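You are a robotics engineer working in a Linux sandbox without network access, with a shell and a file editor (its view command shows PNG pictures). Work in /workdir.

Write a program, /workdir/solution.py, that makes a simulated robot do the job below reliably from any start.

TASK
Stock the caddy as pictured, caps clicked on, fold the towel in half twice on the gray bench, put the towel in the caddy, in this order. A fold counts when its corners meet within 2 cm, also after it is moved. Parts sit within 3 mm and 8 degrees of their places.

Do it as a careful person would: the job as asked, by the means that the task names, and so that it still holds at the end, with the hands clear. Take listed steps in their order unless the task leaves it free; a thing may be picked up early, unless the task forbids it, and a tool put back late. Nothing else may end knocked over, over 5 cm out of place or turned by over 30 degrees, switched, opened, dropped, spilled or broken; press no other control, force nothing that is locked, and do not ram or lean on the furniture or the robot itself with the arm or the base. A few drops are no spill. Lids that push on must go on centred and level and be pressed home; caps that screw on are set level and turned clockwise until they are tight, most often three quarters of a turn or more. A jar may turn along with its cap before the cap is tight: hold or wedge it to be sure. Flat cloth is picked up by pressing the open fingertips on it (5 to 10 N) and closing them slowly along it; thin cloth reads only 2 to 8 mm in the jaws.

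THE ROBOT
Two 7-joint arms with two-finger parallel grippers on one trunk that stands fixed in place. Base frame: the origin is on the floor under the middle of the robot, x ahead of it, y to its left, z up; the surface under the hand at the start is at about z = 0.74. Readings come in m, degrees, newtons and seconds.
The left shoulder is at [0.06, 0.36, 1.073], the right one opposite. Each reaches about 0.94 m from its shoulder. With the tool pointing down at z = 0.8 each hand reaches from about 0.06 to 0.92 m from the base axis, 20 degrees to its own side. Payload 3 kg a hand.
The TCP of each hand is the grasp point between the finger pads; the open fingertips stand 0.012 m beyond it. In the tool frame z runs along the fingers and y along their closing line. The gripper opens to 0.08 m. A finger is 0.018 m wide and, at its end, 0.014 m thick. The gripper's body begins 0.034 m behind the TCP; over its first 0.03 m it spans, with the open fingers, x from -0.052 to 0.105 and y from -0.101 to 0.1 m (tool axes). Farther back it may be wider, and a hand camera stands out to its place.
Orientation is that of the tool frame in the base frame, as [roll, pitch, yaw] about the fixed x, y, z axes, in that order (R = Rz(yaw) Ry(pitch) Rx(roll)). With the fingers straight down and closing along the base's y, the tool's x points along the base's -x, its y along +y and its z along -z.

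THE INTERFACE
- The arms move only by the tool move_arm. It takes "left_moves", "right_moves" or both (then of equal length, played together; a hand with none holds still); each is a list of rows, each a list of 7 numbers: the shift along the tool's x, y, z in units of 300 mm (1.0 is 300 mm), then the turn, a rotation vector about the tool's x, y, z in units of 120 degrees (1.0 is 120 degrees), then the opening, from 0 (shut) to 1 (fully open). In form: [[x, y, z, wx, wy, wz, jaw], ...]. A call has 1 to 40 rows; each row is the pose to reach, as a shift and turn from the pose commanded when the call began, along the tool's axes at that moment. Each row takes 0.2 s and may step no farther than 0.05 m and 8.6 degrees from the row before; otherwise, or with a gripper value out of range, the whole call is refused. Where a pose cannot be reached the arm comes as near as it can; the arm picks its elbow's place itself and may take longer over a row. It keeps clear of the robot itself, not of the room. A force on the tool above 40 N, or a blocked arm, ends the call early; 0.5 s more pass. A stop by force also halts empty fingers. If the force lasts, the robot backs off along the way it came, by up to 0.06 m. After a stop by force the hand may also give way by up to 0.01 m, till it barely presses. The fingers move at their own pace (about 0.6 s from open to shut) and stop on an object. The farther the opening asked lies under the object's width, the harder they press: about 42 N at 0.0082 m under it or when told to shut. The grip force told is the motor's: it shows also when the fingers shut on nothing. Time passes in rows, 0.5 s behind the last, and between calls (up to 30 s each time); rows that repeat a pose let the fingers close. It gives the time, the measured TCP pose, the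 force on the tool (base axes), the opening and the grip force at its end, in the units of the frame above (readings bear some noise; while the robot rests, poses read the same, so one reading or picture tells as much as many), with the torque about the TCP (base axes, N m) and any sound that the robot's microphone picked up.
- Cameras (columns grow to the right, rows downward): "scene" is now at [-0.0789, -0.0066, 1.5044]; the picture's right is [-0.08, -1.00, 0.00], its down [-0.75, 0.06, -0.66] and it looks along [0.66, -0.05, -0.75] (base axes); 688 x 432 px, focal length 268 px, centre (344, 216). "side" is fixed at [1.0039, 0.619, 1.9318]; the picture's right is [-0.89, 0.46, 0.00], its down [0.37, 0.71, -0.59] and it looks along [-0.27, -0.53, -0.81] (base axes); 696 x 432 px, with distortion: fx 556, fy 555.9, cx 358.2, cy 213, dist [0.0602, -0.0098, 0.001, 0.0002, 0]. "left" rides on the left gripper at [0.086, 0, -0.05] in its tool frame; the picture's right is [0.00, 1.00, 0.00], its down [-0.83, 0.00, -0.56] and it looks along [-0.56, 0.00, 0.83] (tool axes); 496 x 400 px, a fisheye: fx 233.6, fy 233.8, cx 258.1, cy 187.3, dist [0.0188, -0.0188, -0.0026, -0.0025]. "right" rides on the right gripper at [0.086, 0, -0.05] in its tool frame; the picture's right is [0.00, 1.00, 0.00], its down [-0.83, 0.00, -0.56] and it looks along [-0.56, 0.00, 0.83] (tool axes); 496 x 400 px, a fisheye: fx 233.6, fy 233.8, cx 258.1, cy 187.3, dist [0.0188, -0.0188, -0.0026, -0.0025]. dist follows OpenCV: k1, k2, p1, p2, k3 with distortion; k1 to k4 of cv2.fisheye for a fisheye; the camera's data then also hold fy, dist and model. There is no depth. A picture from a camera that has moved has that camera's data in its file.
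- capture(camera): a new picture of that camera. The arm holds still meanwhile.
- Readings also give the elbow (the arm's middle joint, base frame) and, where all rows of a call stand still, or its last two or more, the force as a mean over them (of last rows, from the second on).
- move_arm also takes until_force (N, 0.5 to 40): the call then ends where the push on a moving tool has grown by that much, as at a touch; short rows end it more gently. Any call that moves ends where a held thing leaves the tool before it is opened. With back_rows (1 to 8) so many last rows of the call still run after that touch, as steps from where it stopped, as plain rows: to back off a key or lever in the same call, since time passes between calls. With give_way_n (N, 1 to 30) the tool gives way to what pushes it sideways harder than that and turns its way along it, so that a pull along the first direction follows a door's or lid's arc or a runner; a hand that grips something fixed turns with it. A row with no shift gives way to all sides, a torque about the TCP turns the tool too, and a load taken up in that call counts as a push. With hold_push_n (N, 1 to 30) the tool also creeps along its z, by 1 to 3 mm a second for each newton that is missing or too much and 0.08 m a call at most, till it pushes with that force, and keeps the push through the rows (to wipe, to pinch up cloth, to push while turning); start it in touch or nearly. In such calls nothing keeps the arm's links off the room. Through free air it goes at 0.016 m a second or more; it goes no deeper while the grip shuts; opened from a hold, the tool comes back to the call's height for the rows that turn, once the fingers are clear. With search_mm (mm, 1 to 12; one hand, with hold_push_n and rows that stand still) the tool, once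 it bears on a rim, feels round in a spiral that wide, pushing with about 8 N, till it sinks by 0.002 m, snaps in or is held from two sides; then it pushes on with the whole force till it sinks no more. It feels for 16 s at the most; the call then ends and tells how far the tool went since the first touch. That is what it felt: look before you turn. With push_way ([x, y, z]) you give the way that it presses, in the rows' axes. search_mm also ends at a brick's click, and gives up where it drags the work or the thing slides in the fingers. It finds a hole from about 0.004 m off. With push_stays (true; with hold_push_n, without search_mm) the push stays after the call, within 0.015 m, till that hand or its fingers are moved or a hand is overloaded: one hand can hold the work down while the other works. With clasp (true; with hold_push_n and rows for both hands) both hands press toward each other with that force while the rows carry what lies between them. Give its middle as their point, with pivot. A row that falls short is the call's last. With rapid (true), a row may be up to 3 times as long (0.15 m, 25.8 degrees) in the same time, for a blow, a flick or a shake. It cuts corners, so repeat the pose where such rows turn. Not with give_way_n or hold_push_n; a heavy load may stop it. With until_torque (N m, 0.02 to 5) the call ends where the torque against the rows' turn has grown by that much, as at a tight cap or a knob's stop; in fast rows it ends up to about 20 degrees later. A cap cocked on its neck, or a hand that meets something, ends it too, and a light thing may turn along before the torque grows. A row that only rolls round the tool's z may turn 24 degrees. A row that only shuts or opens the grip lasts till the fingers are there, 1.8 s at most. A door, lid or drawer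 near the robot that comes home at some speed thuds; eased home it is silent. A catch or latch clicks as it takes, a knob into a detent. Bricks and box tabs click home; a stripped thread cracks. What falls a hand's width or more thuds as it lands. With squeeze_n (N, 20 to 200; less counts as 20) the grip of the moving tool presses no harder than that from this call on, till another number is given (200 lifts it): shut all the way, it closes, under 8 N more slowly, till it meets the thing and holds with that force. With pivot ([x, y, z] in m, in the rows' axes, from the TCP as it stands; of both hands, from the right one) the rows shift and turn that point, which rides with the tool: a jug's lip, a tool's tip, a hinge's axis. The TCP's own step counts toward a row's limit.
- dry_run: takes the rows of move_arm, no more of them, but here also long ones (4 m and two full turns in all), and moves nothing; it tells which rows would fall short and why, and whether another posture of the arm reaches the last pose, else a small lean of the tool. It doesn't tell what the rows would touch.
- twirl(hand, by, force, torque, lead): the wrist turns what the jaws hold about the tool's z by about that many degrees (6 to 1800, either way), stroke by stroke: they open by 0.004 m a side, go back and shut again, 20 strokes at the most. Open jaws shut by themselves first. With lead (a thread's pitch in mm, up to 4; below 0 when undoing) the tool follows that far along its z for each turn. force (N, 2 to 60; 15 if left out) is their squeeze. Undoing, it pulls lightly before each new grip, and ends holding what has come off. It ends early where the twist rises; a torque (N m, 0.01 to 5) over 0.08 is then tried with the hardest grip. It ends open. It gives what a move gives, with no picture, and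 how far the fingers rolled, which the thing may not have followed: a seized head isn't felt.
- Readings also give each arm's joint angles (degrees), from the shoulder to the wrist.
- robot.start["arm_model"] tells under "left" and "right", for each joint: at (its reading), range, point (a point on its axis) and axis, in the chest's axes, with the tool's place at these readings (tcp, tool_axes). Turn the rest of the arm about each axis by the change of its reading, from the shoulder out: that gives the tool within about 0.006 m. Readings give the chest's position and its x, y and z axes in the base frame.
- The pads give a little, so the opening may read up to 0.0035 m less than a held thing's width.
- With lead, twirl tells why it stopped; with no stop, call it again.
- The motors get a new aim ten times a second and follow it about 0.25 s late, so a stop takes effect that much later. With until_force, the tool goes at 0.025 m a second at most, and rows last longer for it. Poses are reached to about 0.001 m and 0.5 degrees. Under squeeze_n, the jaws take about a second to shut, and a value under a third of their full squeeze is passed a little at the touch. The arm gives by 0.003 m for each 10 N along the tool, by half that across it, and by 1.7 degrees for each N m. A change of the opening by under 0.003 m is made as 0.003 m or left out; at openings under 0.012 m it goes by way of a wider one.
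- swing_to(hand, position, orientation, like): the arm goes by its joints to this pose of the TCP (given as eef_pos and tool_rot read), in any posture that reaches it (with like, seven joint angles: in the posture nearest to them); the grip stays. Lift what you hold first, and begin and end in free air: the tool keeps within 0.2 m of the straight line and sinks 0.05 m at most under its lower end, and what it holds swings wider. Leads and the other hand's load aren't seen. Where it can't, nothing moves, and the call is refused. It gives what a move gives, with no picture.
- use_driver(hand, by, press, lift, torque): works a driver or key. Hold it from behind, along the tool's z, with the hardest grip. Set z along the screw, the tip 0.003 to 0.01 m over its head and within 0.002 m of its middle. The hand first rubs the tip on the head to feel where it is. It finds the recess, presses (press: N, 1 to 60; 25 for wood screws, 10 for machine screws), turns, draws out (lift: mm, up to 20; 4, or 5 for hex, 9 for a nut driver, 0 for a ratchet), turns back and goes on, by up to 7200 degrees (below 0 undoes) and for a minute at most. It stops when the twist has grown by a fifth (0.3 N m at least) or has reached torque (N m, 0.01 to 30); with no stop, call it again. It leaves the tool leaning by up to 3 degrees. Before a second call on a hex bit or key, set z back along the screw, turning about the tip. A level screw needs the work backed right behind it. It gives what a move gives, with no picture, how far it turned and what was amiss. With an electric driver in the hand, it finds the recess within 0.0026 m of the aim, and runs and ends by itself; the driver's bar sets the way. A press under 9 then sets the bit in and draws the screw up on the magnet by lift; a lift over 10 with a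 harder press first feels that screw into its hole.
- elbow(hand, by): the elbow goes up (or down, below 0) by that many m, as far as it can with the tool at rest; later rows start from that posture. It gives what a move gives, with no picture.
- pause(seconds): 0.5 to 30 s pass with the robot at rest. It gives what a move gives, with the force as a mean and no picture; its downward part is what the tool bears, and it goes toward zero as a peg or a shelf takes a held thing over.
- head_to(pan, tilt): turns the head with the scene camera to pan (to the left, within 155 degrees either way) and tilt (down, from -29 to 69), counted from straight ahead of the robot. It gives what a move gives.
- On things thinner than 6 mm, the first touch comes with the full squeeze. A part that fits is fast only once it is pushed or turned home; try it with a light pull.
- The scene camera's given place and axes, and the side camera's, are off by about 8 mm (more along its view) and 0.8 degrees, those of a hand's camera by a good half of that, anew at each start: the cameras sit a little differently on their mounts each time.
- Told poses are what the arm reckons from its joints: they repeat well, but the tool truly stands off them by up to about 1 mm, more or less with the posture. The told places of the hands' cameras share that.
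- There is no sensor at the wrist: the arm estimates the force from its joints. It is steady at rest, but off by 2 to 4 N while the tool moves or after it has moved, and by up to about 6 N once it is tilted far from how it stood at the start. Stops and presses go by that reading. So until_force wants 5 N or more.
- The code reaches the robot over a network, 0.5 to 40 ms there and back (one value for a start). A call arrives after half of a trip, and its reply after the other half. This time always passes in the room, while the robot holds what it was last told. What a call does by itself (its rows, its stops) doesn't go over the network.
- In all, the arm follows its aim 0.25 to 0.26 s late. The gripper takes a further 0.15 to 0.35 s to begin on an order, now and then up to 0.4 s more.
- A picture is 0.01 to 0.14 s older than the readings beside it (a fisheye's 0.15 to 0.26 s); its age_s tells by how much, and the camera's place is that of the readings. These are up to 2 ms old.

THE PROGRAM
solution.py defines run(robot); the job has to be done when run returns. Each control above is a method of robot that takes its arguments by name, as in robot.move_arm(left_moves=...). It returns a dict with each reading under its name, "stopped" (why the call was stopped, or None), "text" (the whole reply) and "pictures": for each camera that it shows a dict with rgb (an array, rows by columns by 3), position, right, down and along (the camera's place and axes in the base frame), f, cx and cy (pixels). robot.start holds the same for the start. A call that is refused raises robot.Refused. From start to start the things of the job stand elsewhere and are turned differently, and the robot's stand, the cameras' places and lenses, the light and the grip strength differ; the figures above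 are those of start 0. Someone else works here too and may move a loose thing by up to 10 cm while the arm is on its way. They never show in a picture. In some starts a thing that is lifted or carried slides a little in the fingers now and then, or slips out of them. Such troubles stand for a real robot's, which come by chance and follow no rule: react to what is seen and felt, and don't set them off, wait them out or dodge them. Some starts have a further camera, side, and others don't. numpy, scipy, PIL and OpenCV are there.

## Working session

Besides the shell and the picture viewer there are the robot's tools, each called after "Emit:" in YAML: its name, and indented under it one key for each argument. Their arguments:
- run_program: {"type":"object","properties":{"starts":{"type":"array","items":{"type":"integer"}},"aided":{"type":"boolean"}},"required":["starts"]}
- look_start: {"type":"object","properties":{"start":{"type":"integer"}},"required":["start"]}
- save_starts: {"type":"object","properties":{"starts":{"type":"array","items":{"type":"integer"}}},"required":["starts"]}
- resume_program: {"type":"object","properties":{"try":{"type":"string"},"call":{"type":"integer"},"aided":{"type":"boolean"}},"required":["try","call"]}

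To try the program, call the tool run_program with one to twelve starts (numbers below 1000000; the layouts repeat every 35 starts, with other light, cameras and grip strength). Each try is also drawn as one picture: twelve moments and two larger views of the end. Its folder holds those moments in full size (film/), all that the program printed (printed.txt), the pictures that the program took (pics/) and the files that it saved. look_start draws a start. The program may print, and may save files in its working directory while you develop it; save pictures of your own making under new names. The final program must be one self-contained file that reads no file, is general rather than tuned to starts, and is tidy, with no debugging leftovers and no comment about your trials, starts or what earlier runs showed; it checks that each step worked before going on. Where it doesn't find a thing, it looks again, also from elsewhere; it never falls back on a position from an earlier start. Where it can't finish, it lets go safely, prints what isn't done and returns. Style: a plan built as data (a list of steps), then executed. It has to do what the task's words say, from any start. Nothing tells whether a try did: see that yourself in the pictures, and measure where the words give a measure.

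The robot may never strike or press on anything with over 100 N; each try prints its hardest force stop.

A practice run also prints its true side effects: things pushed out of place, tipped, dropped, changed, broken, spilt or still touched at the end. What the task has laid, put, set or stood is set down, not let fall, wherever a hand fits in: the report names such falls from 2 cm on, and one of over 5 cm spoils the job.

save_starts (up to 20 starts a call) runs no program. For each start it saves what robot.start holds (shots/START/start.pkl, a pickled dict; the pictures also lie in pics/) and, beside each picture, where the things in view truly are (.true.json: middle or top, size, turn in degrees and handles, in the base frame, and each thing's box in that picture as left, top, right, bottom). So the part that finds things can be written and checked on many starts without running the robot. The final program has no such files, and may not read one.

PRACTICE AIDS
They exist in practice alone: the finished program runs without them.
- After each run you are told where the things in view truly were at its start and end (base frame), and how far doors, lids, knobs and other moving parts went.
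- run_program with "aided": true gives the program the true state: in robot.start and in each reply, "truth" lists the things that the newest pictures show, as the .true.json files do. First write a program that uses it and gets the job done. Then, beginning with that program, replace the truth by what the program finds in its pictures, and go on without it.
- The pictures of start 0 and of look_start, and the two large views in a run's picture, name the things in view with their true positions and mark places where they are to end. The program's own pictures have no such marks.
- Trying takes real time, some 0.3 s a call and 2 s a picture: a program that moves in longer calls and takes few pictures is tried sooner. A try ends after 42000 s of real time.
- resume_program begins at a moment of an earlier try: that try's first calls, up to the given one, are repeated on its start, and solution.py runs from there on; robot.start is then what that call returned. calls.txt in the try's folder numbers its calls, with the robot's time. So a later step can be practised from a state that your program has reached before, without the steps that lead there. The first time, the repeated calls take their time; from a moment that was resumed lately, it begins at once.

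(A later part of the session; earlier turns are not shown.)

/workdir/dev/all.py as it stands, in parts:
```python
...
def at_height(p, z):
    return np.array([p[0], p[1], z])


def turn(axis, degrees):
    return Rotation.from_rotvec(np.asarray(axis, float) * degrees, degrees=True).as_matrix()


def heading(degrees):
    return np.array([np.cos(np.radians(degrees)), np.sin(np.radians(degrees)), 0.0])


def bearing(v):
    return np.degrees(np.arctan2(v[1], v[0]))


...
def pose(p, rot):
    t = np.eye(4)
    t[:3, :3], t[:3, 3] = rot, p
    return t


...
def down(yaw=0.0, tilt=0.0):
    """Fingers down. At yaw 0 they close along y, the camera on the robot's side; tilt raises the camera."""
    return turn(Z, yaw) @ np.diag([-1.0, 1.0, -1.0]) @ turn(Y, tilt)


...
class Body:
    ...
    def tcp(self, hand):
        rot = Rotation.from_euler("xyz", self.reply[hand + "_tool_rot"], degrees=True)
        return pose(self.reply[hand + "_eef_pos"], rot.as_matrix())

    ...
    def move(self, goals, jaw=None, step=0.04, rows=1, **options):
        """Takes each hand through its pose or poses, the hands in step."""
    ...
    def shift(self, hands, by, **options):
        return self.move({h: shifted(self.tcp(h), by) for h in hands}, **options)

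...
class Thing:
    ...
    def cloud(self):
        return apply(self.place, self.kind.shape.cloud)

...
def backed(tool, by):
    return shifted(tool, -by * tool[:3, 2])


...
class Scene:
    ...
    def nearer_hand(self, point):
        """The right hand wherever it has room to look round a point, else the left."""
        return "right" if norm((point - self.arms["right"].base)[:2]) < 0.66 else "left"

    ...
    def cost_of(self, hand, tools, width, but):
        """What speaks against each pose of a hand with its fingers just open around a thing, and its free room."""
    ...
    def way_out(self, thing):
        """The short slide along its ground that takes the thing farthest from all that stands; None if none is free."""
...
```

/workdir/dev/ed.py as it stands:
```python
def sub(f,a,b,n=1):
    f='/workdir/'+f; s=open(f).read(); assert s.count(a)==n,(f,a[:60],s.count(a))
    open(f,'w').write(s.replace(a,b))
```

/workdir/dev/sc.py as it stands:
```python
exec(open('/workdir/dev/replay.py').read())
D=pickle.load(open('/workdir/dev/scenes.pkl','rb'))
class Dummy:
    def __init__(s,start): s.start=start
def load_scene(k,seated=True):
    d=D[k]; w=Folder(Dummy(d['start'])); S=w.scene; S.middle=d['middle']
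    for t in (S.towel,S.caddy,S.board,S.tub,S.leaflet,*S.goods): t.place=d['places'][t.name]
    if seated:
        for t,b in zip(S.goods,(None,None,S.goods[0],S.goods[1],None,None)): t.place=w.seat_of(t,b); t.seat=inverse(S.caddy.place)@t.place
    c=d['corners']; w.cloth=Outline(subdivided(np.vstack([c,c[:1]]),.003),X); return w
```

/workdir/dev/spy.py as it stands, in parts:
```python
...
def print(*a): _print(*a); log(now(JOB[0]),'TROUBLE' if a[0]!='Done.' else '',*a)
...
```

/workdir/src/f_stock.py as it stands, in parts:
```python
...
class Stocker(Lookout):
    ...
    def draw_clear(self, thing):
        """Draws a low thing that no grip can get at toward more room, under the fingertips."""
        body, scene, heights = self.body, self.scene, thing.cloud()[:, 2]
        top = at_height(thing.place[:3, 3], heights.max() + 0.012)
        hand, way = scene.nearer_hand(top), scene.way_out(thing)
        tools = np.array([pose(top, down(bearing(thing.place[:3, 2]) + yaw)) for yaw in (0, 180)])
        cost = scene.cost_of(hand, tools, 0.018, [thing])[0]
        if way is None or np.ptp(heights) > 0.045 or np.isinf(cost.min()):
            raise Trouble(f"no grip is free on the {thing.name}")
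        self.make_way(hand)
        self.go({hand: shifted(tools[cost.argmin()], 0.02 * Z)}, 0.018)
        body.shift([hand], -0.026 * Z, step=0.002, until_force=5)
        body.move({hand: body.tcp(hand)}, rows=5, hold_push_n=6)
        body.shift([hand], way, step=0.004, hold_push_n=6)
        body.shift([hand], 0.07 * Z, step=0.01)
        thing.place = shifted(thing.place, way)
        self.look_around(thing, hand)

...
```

```bash
cd /workdir && cat src/g_cloth.py src/h_plan.py
```

```text
# ---------------------------------------------------------------- the towel

SHEET, STRIP, PACKET = (0.342, 0.342), (0.346, 0.166), (0.172, 0.168)
HOLD = 0.136
ONE_LAYER, TWO_LAYERS = 0.0012, 0.003


class Outline:
    """The towel from above; its corners are the near right, far right, far left and near left one along a way."""

    def __init__(self, rim, way):
        angle = cv2.minAreaRect(rim[:, :2].astype(np.float32))[2]
        along = heading(bearing(way) + wrap(angle - bearing(way), 90))
        diagonals = [a * along + b * right_of(along) for a, b in ((-1, 1), (1, 1), (1, -1), (-1, -1))]
        self.rim, self.along = rim, along
        self.corners = np.array([rim[np.argsort(rim @ diagonal)[-3:]].mean(0) for diagonal in diagonals])
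        self.middle = self.corners.mean(0)
        self.sides = np.roll(self.corners, -1, 0) - self.corners
        self.spine = level(self.sides[1] - self.sides[3])

    def off(self, points):
        """How far each point lies from the outline's straight sides."""
        return abs(np.max([(points - corner) @ right_of(unit(side)) for corner, side in zip(self.corners, self.sides)], 0))

    def misfit(self, size):
        """How far the towel is from a rectangle of that length and width."""
        return max(abs(norm(self.sides) - np.tile(size, 2)).max(), np.percentile(self.off(self.rim), 98))

    def fits(self, size):
        return self.misfit(size) < 0.028


def over(point, z, camera, lean=(0, 0, 0)):
    """Fingers down over a point, the camera toward one side, the wrist leaning by lean (degrees, as a vector)."""
    return pose(at_height(point, z), turn(np.cross(Z, lean), 1) @ down(bearing(-camera)))


def right_of(way):
    return np.cross(way, Z)


def by_hand(pairs):
    return {hand: [pair[hand] for pair in pairs] for hand in pairs[0]}


def on_spine(middle, z, along, lean=0):
    """Both hands on the line of the first fold, the left one ahead, their wrists leaning to its left."""
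    return {hand: over(middle + SIDE[hand] * HOLD * along, z, SIDE[hand] * along, -lean * right_of(along)) for hand in HANDS}


def swinging(sheet, middle, along, share):
    """The hands on their way with the hanging towel, from over where it lay to where laying begins."""
    way = heading(bearing(sheet.spine) + share * (bearing(along) - bearing(sheet.spine)))
    point = sheet.middle + share * (middle + 0.129 * right_of(along) - sheet.middle)
    return on_spine(point, 0.935 - 0.01 * share, way, 35 * share ** 2)


def laying(middle, along, share):
    """The hands on their way as they draw the hanging towel out into a strip with that middle."""
    sunk = min(share / 0.81, 1)
    height = 0.925 - 0.15 * sunk + 0.07 * max(share - 1, 0)
    return on_spine(middle + (0.129 - 0.19 * share) * right_of(along), height, along, 35 - 20 * sunk)


def across_strip(edge, z, along, lean=0, apart=0.0, left_higher=0.0):
    """Both hands across the strip from a point of its open edge, their wrists leaning along it."""
    out = right_of(along)
    return {"right": over(edge - (0.024 - apart) * out, z, out, lean * along),
            "left": over(edge - (0.121 + apart) * out - 0.0075 * along, z + left_higher, -out, lean * along - 18 * out)}


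def second_fold(near, far):
    """The hands' poses, stage by stage, for laying the strip's open far corner on the near one."""
    along = level(far - near)
    start, end = far - 0.047 * along, near + 0.054 * along + 0.007 * right_of(along)
    return {
        "hover": [across_strip(far - 0.05 * along, 0.9, along, 3, apart=0.05)],
        "descend": [across_strip(far - 0.0195 * along, z, along, 3, apart) for z, apart in ((0.84, 0.015), (0.77, 0))],
        "carry": [across_strip(start + (end - start) * (1 - np.cos(np.pi * s)) / 2,
                               0.755 + 0.017 * s + 0.35 * norm(end - start) * np.sin(np.pi * s), along, -10 * s)
                  for s in np.linspace(0, 1, 17)[1:]],
        "open": [across_strip(end - 0.025 * s * along, 0.772, along, 10 * s - 10) for s in np.linspace(0, 1, 7)],
        "sweep": [across_strip(end - (0.025 + 0.05 * s) * along, 0.772 - 0.008 * min(2 * s, 1), along,
                               left_higher=0.01 * min(2 * s, 1)) for s in np.linspace(0, 1, 8)[1:]],
        "leave": [across_strip(end + ahead * along, z, along, apart=apart)
                  for ahead, z, apart in ((-0.075, 0.78, 0), (-0.04, 0.8, 0), (0.03, 0.84, 0.01), (0.12, 0.9, 0.05))]}


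class Folder(Stocker):
    """Folds the towel and lays it in the caddy."""

    def __init__(self, robot):
        super().__init__(robot)
        self.cloth = None
        self.bites = itertools.count(0.012, 0.007)

    def see_towel(self, height=0.002):
        """Takes the towel's outline from two sides, at about that height over the bench."""
        near, way = (self.scene.middle, X) if self.cloth is None else (self.cloth.middle, self.cloth.along)
        for yaws in (45, 135), (0, 90, 170):
            views = [self.unhidden(self.look_at("right", at_height(near, BENCH), yaw, 22, 0.3)) for yaw in yaws]
            rim = np.vstack([view.on_plane(view.outline("orange")[0], BENCH + height) for view in views])
            if len(rim) > 200:
                self.cloth = Outline(rim, way)
                if norm((self.cloth.middle - near)[:2]) < 0.05:
                    return self.cloth
                near = self.cloth.middle
        raise Trouble("the towel is not in sight")

    def expect(self, middle, along):
        self.cloth.middle, self.cloth.along = middle, along

    def approach(self, goals, jaw, slack):
        """Brings the hands over the towel and makes sure that it still lies where it was seen, within the slack."""
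        self.go(goals, jaw)
        view = self.unhidden(self.body.look("right"))
        rim = view.on_plane(view.outline("orange")[0], self.cloth.middle[2])
        if len(rim) < 20 or np.percentile(self.cloth.off(rim[norm(rim - view.eye) < 0.3]), 80) > slack:
            raise Trouble("the towel is not where it was")

    def run(self, pairs, step):
        """Takes the hands through the poses; where an arm falls a little short, they go on with the next."""
        while pairs:
            stopped = self.body.move(by_hand(pairs), step=step)
            gaps = [max(norm((self.body.tcp(hand) - goal)[:3, 3]) for hand, goal in pair.items()) for pair in pairs]
            if stopped or min(gaps) > 0.035:
                raise Trouble(stopped or "the hands fall short")
            pairs = pairs[np.argmin(gaps) + 1:]

    def touch_down(self, hand):
        """Lowers the fingertips onto the towel; a touch that is felt too high up has to be felt again."""
        for _ in range(4):
            tool = self.body.tcp(hand)
            if not self.body.move({hand: shifted(tool, (BENCH + 0.002 - tool[2, 3]) * Z)}, step=0.002, until_force=5):
                break
            tip = self.body.tcp(hand)[:3, 3]
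            if tip[2] - self.scene.ground(tip) < 0.0195 or tool[2, 3] - tip[2] < 0.002:
                return
        raise Trouble(f"the {hand} hand does not feel the towel")

    def pinch(self, hands, force, drift=np.zeros(3)):
        """Shuts the fingers slowly along the cloth; with a drift, one finger stays put and the other comes that way."""
        body = self.body
        opening = body.jaw[hands[0]]
        jaws = [*np.linspace(opening, 0.012, 12)[1:], 0, 0, 0, 0]
        ways = [drift * (opening - max(jaw, 0.003)) / 2 for jaw in [opening] + jaws[:-1]]
        paths = {hand: [shifted(body.tcp(hand), way) for way in ways] for hand in hands}
        if body.play(paths, jaws, hold_push_n=force, squeeze_n=200):
            body.move({hand: pose(at_height(path[-1][:3, 3], body.tcp(hand)[2, 3]), path[-1][:3, :3])
                       for hand, path in paths.items()}, jaw=0, rows=4, hold_push_n=force)

    def check_pinch(self, hands, least):
        if min(self.body.width(hand) for hand in hands) < least:
            raise Trouble("the towel is not in the grip")

    def press(self, hand, tool, force, jaw, rows):
        """Presses the fingertips on the towel, straight under the tool's pose."""
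        self.make_way(hand)
        self.go({hand: tool}, jaw)
        self.touch_down(hand)
        self.body.move({hand: self.body.tcp(hand)}, rows=rows, hold_push_n=force)

    def slide(self, start, goal, angle, jaw, stances):
        """Slides the towel under the fingertips from a point to the goal, and turns it by the angle.

        Each stance is a hand, and by how many degrees its wrist may lean toward the shoulder."""
        body, scene, options = self.body, self.scene, []
        for hand, lean in stances:
            inward = level(body.arms[hand].base - start)
            paths = np.array([[over(start + (goal - start) * s, BENCH + 0.018, heading(yaw + angle * s), lean * inward)
                               for s in np.linspace(0, 1, 5)] for yaw in range(0, 360, 10)])
            room, q = scene.room(hand, paths.reshape(-1, 4, 4))
            roll = body.arms[hand].roll(q).reshape(-1, 5)
            gap = gap_to(hand_parts(0, OPEN)[3:], paths.reshape(-1, 4, 4), scene.obstacles())
            ease = (np.clip(room, None, np.minimum(1500 * gap, 25)).reshape(-1, 5).min(1) - abs(roll).max(1) / 10
                    - 100 * (abs(np.diff(roll)).max(1) > 120) - lean / 2)
            options.append((ease.max(), hand, paths[ease.argmax()]))
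        _, hand, path = max(options, key=lambda option: option[0])
        self.press(hand, shifted(path[0], 0.03 * Z), 5.5, jaw, 3)
        path[:, 2, 3] = body.tcp(hand)[2, 3]
        body.move({hand: path[1:]}, rows=max(3, abs(angle) / 20), step=0.01, hold_push_n=5.5)
        body.shift([hand], 0.07 * Z, step=0.015)

    def slide_packet(self, goal, angle):
        self.slide(self.cloth.middle, goal, angle, OPEN, [("right", 0)])
        self.expect(goal, turn(Z, angle) @ self.cloth.along)

    def spread(self):
        """Draws the towel out by its corners till it lies flat, about where it lay at first."""
        diagonals = np.array([(-1, -1, 0), (1, -1, 0), (1, 1, 0), (-1, 1, 0)])
        for slack in np.linspace(0.007, 0.018, 9):
            sheet = self.see_towel()
            ways = (self.scene.middle + diagonals * SHEET[0] / 2 - sheet.corners) * (1, 1, 0)
            flat = norm(sheet.sides).min() > SHEET[0] - slack and sheet.misfit(SHEET) < 0.009 + slack
            if flat and norm(ways).max() < 0.05 and ways[:, 0].max() < 0.03:
                return sheet
            corner = np.argmax(np.sum(ways * diagonals, 1))
            start = sheet.corners[corner] + 0.045 * level(sheet.middle - sheet.corners[corner])
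            self.slide(start, start + ways[corner] + 0.003 * diagonals[corner], 0, 0, itertools.product(HANDS, (0, 20)))
        raise Trouble("the towel does not lie flat")

    def strip_place(self):
        """Where the strip is best laid, and along which way, for both folds to be in reach and clear of everything."""
        scene, sheet = self.scene, self.cloth
        options = [(scene.middle + (x, y, 0), heading(angle)) for angle in range(-5, 36, 5)
                   for x in np.arange(-0.07, 0.041, 0.01) for y in np.arange(0, 0.121, 0.02)]
        points = scene.obstacles()
        feet, tall = spatial.cKDTree(points[:, :2]), points[:, 2] > BOARD_TOP + 0.002

        def first_fold(middle, along):
            return [swinging(sheet, middle, along, share) for share in (0.75, 1)] + [laying(middle, along, 1.15)]

        def can_fold_again(edge, along):
            stages = second_fold(edge - 0.175 * along, edge + 0.175 * along)
            return self.body.could_follow(by_hand(stages["hover"] + stages["descend"] + stages["carry"][1::2]
                                                  + stages["sweep"][-1:] + stages["leave"]))

        pairs, costs = [], []
        for middle, along in options:
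            out = right_of(along)
            pairs += first_fold(middle, along) + [
                across_strip(middle + 0.083 * out + ahead * along, z, along, lean)
                for ahead, z, lean in ((0.157, 0.757, 3), (0.12, 0.758, 0), (-0.12, 0.772, -10), (-0.195, 0.764, 0))]
            swept = middle + 0.02 * out + subdivided(rectangle(0.35, 0.21), 0.01) @ [along, out]
            closed, opened = (scene.middle[0] - 0.212 - (middle - 0.172 * along + side * out)[0] for side in (-0.083, 0.083))
            cramp = ramp(norm((pairs[-1]["right"][:3, 3] - scene.arms["right"].base)[:2]), 0.3, 0.22)
            costs.append(5 * ramp(feet.query(swept[:, :2])[0].min(), 0.03, 0.005) ** 2 + (max(closed, 0) / 0.035) ** 2
                         + 8 * ramp(opened, -0.015, 0.015) ** 2 + cramp + abs(bearing(along) - 5) / 40)
        for hand, tools in by_hand(pairs).items():
            tools = np.array(tools)
            gaps = [gap_to(hand_parts(0, 0.075), tools, points[part]) for part in (tall, ~tall)]
            room, behind, gap, low_gap = np.reshape([scene.room(hand, tools)[0], scene.leaflet_room(tools), *gaps],
                                                    (4, len(options), -1)).min(2)
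            costs = costs + (2 * ramp(room, 20, 0) ** 2 + np.maximum(-room, 0) / 5 + 10 * ramp(gap, 0.025, 0) ** 2
                             + 5 * ramp(low_gap, 0.01, 0.004) + np.maximum(0.012 - behind, 0) * 500)
        for errors in [(0, 0, 0), (-0.008, -0.008, 0), (0.008, 0.004, 0)], [(0, 0, 0)]:
            for middle, along in (options[i] for i in np.argsort(costs)[:50]):
                if (all(can_fold_again(middle + 0.083 * right_of(along) + error, along) for error in errors) and self.body.could_follow(
                        by_hand([on_spine(sheet.middle, BENCH + 0.015, sheet.spine)] + first_fold(middle, along)))):
                    return middle, along
        return options[np.argmin(costs)]

    def fold_once(self):
        """Lifts the towel by its middle line, so that it hangs in half, and draws it out into a strip."""
        if self.cloth is not None and self.cloth.fits(STRIP):
            return
        sheet = self.spread()
        for hand in HANDS:
            self.park(hand)
        middle, along = self.strip_place()
        self.approach(on_spine(sheet.middle, BENCH + 0.1, sheet.spine), 0.045, 0.015)
        self.run([on_spine(sheet.middle, BENCH + 0.022, sheet.spine)], 0.02)
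        for hand in HANDS:
            self.touch_down(hand)
        self.pinch(HANDS, 6)
        self.check_pinch(HANDS, ONE_LAYER)
        self.run([swinging(sheet, middle, along, 0)], 0.02)
        self.check_pinch(HANDS, ONE_LAYER)
        self.run([swinging(sheet, middle, along, s) for s in np.linspace(0, 1, 9)[1:]], 0.02)
        self.expect(middle, along)
        self.run([laying(middle, along, s) for s in np.linspace(0, 1, 13)[1:]], 0.025)
        self.body.play(by_hand([laying(middle, along, s) for s in np.linspace(1, 1.16, 7)[1:]]), np.linspace(0, OPEN, 7)[1:])
        self.run([on_spine(middle - 0.1 * right_of(along), 0.855, along)], 0.02)
        if not self.see_towel(0.004).fits(STRIP):
            raise Trouble("the towel is not folded in half")

    def creep(self, corner, along):
        """How far the strip's end by this corner has moved along since the outline was taken."""
        view, ends = self.body.look("right"), []
        for rim in self.cloth.rim, view.on_plane(view.outline("orange")[0], self.cloth.middle[2]):
            ahead, inward = (rim - corner) @ along, (corner - rim) @ right_of(along)
            ends.append(ahead[(abs(ahead) < 0.03) & (abs(inward - 0.02) < 0.015)])
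        return np.median(ends[1]) - np.median(ends[0]) if min(map(len, ends)) > 5 else 0.0

    def fold_again(self):
        """Pinches up the strip's far end with both hands and lays it on the near end."""
        body, strip = self.body, self.cloth
        if strip.fits(PACKET):
            return
        if not strip.fits(STRIP):
            raise Trouble("the towel does not lie folded in half")
        near, far = strip.corners[:2]
        along, stages = level(far - near), second_fold(near, far)
        for hand in HANDS:
            self.park(hand)
        self.approach(stages["hover"][0], 0.058, 0.02)
        self.run(stages["descend"], 0.03)
        self.note_('=before')
        for hand in HANDS:
            self.touch_down(hand)
        self.pinch(HANDS, 10, -along)
        self.note_('pinch')
        self.check_pinch(HANDS, TWO_LAYERS)
        self.run(stages["carry"][:10], 0.02)
        near = near + along * self.creep(near, along)
        self.note_('mid')
        stages = second_fold(near, far)
        self.run(stages["carry"][10:], 0.02)
        self.expect(near + 0.085 * (along - right_of(along)), along)
        self.note_('held')
        body.play(by_hand(stages["open"]), [*np.linspace(0, 0.05, 7)[1:], 0.05])
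        self.note_('open')
        body.play(by_hand(stages["sweep"]), [0.05] * len(stages["sweep"]))
        self.run(stages["leave"], 0.03)
        self.note_('swept')
        if not self.see_towel(0.007).fits(PACKET):
            raise Trouble("the towel is not folded in four")

    def smooth(self):
        """Strokes the top layer out toward the open corner, and presses that flat."""
        corner, along = self.cloth.corners[0], self.cloth.along
        out = right_of(along)
        self.make_way("right")
        self.go({"right": over(corner + 0.11 * along - 0.025 * out, BENCH + 0.045, out)}, 0)
        for z in 0.762, 0.7595:
            self.run([{"right": over(corner + ahead * along - 0.025 * out, height, out)}
                      for ahead, height in ((0.11, 0.785), (0.1, z), (0.0, z), (0.0, 0.785))], 0.012)
            self.note_('iron')
        self.press("right", over(corner + 0.01 * along - 0.016 * out, BENCH + 0.045, out), 10, 0, 5)
        self.body.shift(["right"], 0.06 * Z, step=0.02)
        self.see_towel(0.006)
        self.note_('flap')

    def bay(self):
        """The middle of the caddy's bay, and the caddy's way ahead and to the right."""
        ahead = level(self.scene.caddy.place[:3, 0])
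        return apply(self.scene.caddy.place, BAY), ahead, right_of(ahead)

    def in_bay(self):
        return np.all(abs(apply(inverse(self.scene.caddy.place), self.cloth.corners) - BAY)[:, :2] < BAY_SIZE / 2)

    def line_up(self):
        """Slides the folded towel next to the caddy, with its closed corner ahead."""
        bay, _, inward = self.bay()
        for attempt in range(3):
            goal = bay - 0.26 * inward
            angle = 60 - (bearing(self.cloth.corners[2] - self.cloth.middle) - bearing(inward) + 60) % 360
            if norm((self.cloth.middle - goal)[:2]) < 0.02 and abs(angle) < 12:
                return
            self.slide_packet(goal, angle)
            self.see_towel(0.006)
            self.note_('slid')
        raise Trouble("the towel does not slide to the caddy")

    def draw_in(self):
        """Draws the folded towel by its closed corner over the caddy's rim; each new try takes more of the corner."""
        body, rim = self.body, self.cloth.rim
        bay, ahead, inward = self.bay()
        if norm((self.cloth.middle - bay)[:2]) < 0.05:
            return
        depth = (rim - bay) @ inward
        chord = (rim[abs(depth - depth.max() + 0.02) < 0.004] - bay) @ ahead
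        line = bay + ahead * (chord.min() + chord.max()) / 2
        grip = line + (np.sort(depth)[-3] - next(self.bites)) * inward
        self.approach({"right": over(grip, BENCH + 0.08, inward)}, OPEN, 0.04)
        self.run([{"right": over(grip, BENCH + 0.035, inward)}], 0.02)
        self.touch_down("right")
        body.play({"right": [shifted(body.tcp("right"), 0.0008 * Z)] * 12}, [*np.linspace(OPEN, 0.012, 8), 0, 0, 0, 0], squeeze_n=200)
        self.check_pinch(["right"], ONE_LAYER)
        self.note_('grip')
        last = bay + 0.08 * inward + 0.04 * ahead
        path = [(grip + 0.015 * inward, 0.795, 0), (line - 0.03 * inward, 0.795, 10),
                (0.4 * (line - 0.03 * inward) + 0.6 * last, 0.795, 20)]
        path = [stage for stage in path if (stage[0] - grip) @ inward > 0] + [(last, 0.772, 20)]
        self.run([{"right": over(point, z, turn(Z, yaw) @ inward, 15 * turn(Z, yaw) @ inward)} for point, z, yaw in path], 0.012)
        self.note_('in')
        body.move({"right": body.tcp("right")}, jaw=0.06, rows=4)
        body.move({"right": over(last, 0.86, turn(Z, 20) @ inward)}, step=0.015)
        self.expect(bay, turn(Z, 20) @ self.cloth.along)
        self.see_towel(0.014)
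        self.note_('rel')
        if norm((self.cloth.middle - bay)[:2]) > 0.05:
            raise Trouble("the towel has not come along")

    def square_up(self):
        """Turns and slides the towel till it lies flat within the bay."""
        bay, ahead, _ = self.bay()
        self.slide_packet(bay, wrap(bearing(ahead) - bearing(self.cloth.along) - 15, 90) + 15)
        self.see_towel(0.012)
        self.note_('END')
        if not (self.cloth.fits(PACKET) and self.in_bay()):
            raise Trouble("the towel does not lie folded in the bay")

    def free_hands(self):
        """Lays down any cloth in the fingers, too."""
        body = self.body
        hands = [hand for hand in HANDS if self.cloth is not None and body.jaw[hand] < 0.01]
        if hands:
            body.shift(hands, Z * min(BENCH + 0.04 - min(body.tcp(hand)[2, 3] for hand in hands), 0), step=0.01)
            body.shift(hands, np.zeros(3), jaw=0.058, rows=4)
        super().free_hands()

    def look_again(self):
        if self.cloth is None:
            super().look_again()
        else:
            self.see_towel(0.005)

    def note_(self, tag):
        pass


# ---------------------------------------------------------------- the job

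PLAN = [
    ("find the work", Folder.find_towel),
    ("look the bench over", Folder.survey),
    ("stock the polish bottle", Folder.stock, "polish bottle"),
    ("stock the cleaner bottle", Folder.stock, "cleaner bottle"),
    ("cap the polish bottle", Folder.stock, "first cap", "polish bottle"),
    ("cap the cleaner bottle", Folder.stock, "second cap", "cleaner bottle"),
    ("stock the red block", Folder.stock, "red block"),
    ("stock the blue block", Folder.stock, "blue block"),
    ("fold the towel in half", Folder.fold_once),
    ("fold it in half again", Folder.fold_again),
    ("find the caddy again", Folder.find_caddy),
    ("slide the towel next to the caddy", Folder.line_up),
    ("stroke it flat", Folder.smooth),
    ("line it up with the caddy", Folder.line_up),
    ("draw it into the caddy", Folder.draw_in),
    ("lay it flat in the bay", Folder.square_up),
]
TRIES = 4


def carry_out(worker, what, step, *arguments):
    """Tries a step, each time after the first with free hands and a new look; tells whether it is done."""
    for attempt in range(TRIES):
        try:
            if attempt:
                worker.free_hands()
                worker.look_again()
            step(worker, *arguments)
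            return True
        except (Trouble, worker.body.robot.Refused) as trouble:
            print(f"{what}: {trouble}")
    return False


def run(robot):
    worker = Folder(robot)
    undone = list(itertools.dropwhile(lambda step: carry_out(worker, *step), PLAN))
    worker.free_hands()
    print("Not done: " + ", ".join(step[0] for step in undone) if undone else "Done.")
```

```bash
cd /workdir && cp -r src dev/src_067 && python - <<'E'
exec(open('/workdir/dev/ed.py').read())
sub('src/f_stock.py','''        body, scene, heights = self.body, self.scene, thing.cloud()[:, 2]
        top = at_height(thing.place[:3, 3], heights.max() + 0.012)
        hand, way = scene.nearer_hand(top), scene.way_out(thing)
        tools = np.array([pose(top, down(bearing(thing.place[:3, 2]) + yaw)) for yaw in (0, 180)])
''','''        body, scene, heights = self.body, self.scene, thing.cloud()[:, 2]
        middle, axis = thing.place[:3, 3], bearing(thing.place[:3, 2])
        hand, way = scene.nearer_hand(middle), scene.way_out(thing)
        tools = np.array([backed(pose(middle, turn(heading(axis), lean) @ down(axis + yaw)), heights.max() - middle[2] + 0.012)
                          for lean in (0, -10, 10, -18, 18) for yaw in (0, 180)])
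''',1)
sub('src/f_stock.py','''        body.move({hand: body.tcp(hand)}, rows=5, hold_push_n=6)
        body.shift([hand], way, step=0.004, hold_push_n=6)
''','''        push = {"hold_push_n": 6, "push_way": (-body.tcp(hand)[2, :3]).tolist()}
        body.move({hand: body.tcp(hand)}, rows=5, **push)
        body.shift([hand], way, step=0.004, **push)
''',1)
E
cat > /tmp/t1.py <<'E'
exec(open('/workdir/dev/sc.py').read())
w=load_scene(3,False)
scene=w.scene; thing=scene.goods[0]; heights=thing.cloud()[:,2]
middle, axis = thing.place[:3, 3], bearing(thing.place[:3, 2])
hand, way = scene.nearer_hand(middle), scene.way_out(thing)
tools = np.array([backed(pose(middle, turn(heading(axis), lean) @ down(axis + yaw)), heights.max() - middle[2] + 0.012)
                          for lean in (0, -10, 10, -18, 18) for yaw in (0, 180)])
print(scene.cost_of(hand, tools, 0.018, [thing]))
E
python /tmp/t1.py; cat dev/full.sh
```

```text
(array([   inf,    inf,    inf,    inf,    inf,    inf,    inf, 1.0078,    inf,    inf]), array([0.    , 0.    , 0.    , 0.    , 0.    , 0.    , 0.0066, 0.0066, 0.    , 0.    ]))
/workdir/dev/mk2.sh <<'F'
def trial(r): _run(r)
F
```

```bash
cd /workdir && sed -i 's/for lean in (0, -10, 10, -18, 18) for yaw/for lean in range(-24, 25, 6) for yaw/' src/f_stock.py && bash dev/full.sh && python -c "import ast;ast.parse(open('solution.py').read())" && cat dev/sum.sh dev/cl.sh dev/brief.sh
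```

```text
#!/bin/bash
# compact summary of a batch
for d in $(ls -d /workdir/runs/$1* | sort -t t -k3 -n); do
grep -h "TROUBLE\|Error\|limit at\|out of reach\|blocked\|REFUSED" $d/log.txt | sed 's/move_arm //; s/, approached as far as the arm can//; s/(1 is at the shoulder)//; s/the force on the tool passed its //; s/(the readings are from after the stop)//' | cut -c1-130 | head -${2:-6}
grep -h "^R " $d/log.txt | sed 's/\.0//g; s/, /,/g; s/ grip w[0-9.]* in w[0-9.]*//; s/ \(iron\|held\|open\|swept\|slid\|rel\)\[[^]]*\]//g; s/pinch\[b[-0-9,]* /[/'; done
#!/bin/bash
for t in "$@"; do grep -h "^R " /workdir/runs/$t*/log.txt | sed 's/ iron\[[^]]*\]//g; s/ slid\[[^]]*\]//g; s/ grip w[0-9.]* in w[0-9.]*//; s/ rel\[[^]]*\]//; s/ swept\[[^]]*\]//; s/\.0\b//g; s/, /,/g; s/ open\[[^]]*\]//; s/mid\[\(b[-0-9,]*\) [^]]*\]/\1/; s/held\[\(b[-0-9,]*\) [^]]*\]/\1/;s/pinch//' | cut -c1-230; done
#!/bin/bash
# short logs: plans, troubles, big errors
for d in /workdir/runs/$1*; do echo "== $(basename $d)"; python3 - $d/log.txt <<'P'
import sys,re
out=[]
for l in open(sys.argv[1]):
    l=l.rstrip(); s=l.strip()
    if s.startswith(('File','^','~','Traceback')) or 'let go' in l or s.endswith('TOUCH;') and 'heard' not in l: continue
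    m=re.search(r'e\[([-\d.]+),([-\d.]+),([-\d.]+)\] t(\d+)/(\d+)',l)
    if 'SURVEY' in l:
        bad=[p for p in l.split('SURVEY')[1].split('|') if 'None' in p or (m:=re.search(r'e\[([-\d.]+),([-\d.]+),([-\d.]+)\] t(\d+)/(\d+)',p)) and (max(abs(float(x)) for x in m.groups()[:3])>3 or 'cap' in p and abs(int(m[4])-int(m[5]))>10)]
        out.append('\n'+l.split(' SURVEY')[0]+' SURVEY '+'|'.join(bad)); continue
    if '  towel [' in l: break
    if ' PLAN ' in l:
        w=l.split(); out.append('['+w[0]+' '+w[3][:3]+' '+w[5][0]+(' LAST' if 'LAST' in l else ' '+w[6][:4]+' '+w[8]+' →'+w[11])+']'); continue
    if m and ('pick' in l or 'grip' in l or 'insert' in l or 'around' in l or 'check_seat' in l or 'follow_caddy' in l):
        big=max(abs(float(x)) for x in m.groups()[:3])>2.2 or ('block' not in l and abs(int(m[4])-int(m[5]))>8) or float((re.search(r' q([\d.]+)',l) or [0,1])[1])<.4 or float((re.search(r' g([\d.]+)',l) or [0,0])[1])>.15
        if not big: continue
    if 'no truth' in l: continue
    if 'LABEL' in l: out.append(s.replace(' true ','/')); continue
    if 'PROBES' in l: out.append('{'+s.split(' ',2)[2]+'}'); continue
    if 'heard: snap' in l: out.append('SNAP'); continue
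    out.append('\n  '+s[:190].replace('move_arm ','').replace('the right tool went since the first touch','search').replace(' | stopped in row 1 (right hand): it sank and bears again, or is held from two sides',' sank')+'\n')
print(re.sub(r'\n\s*\n','\n',' '.join(out)).strip())
P
done
```

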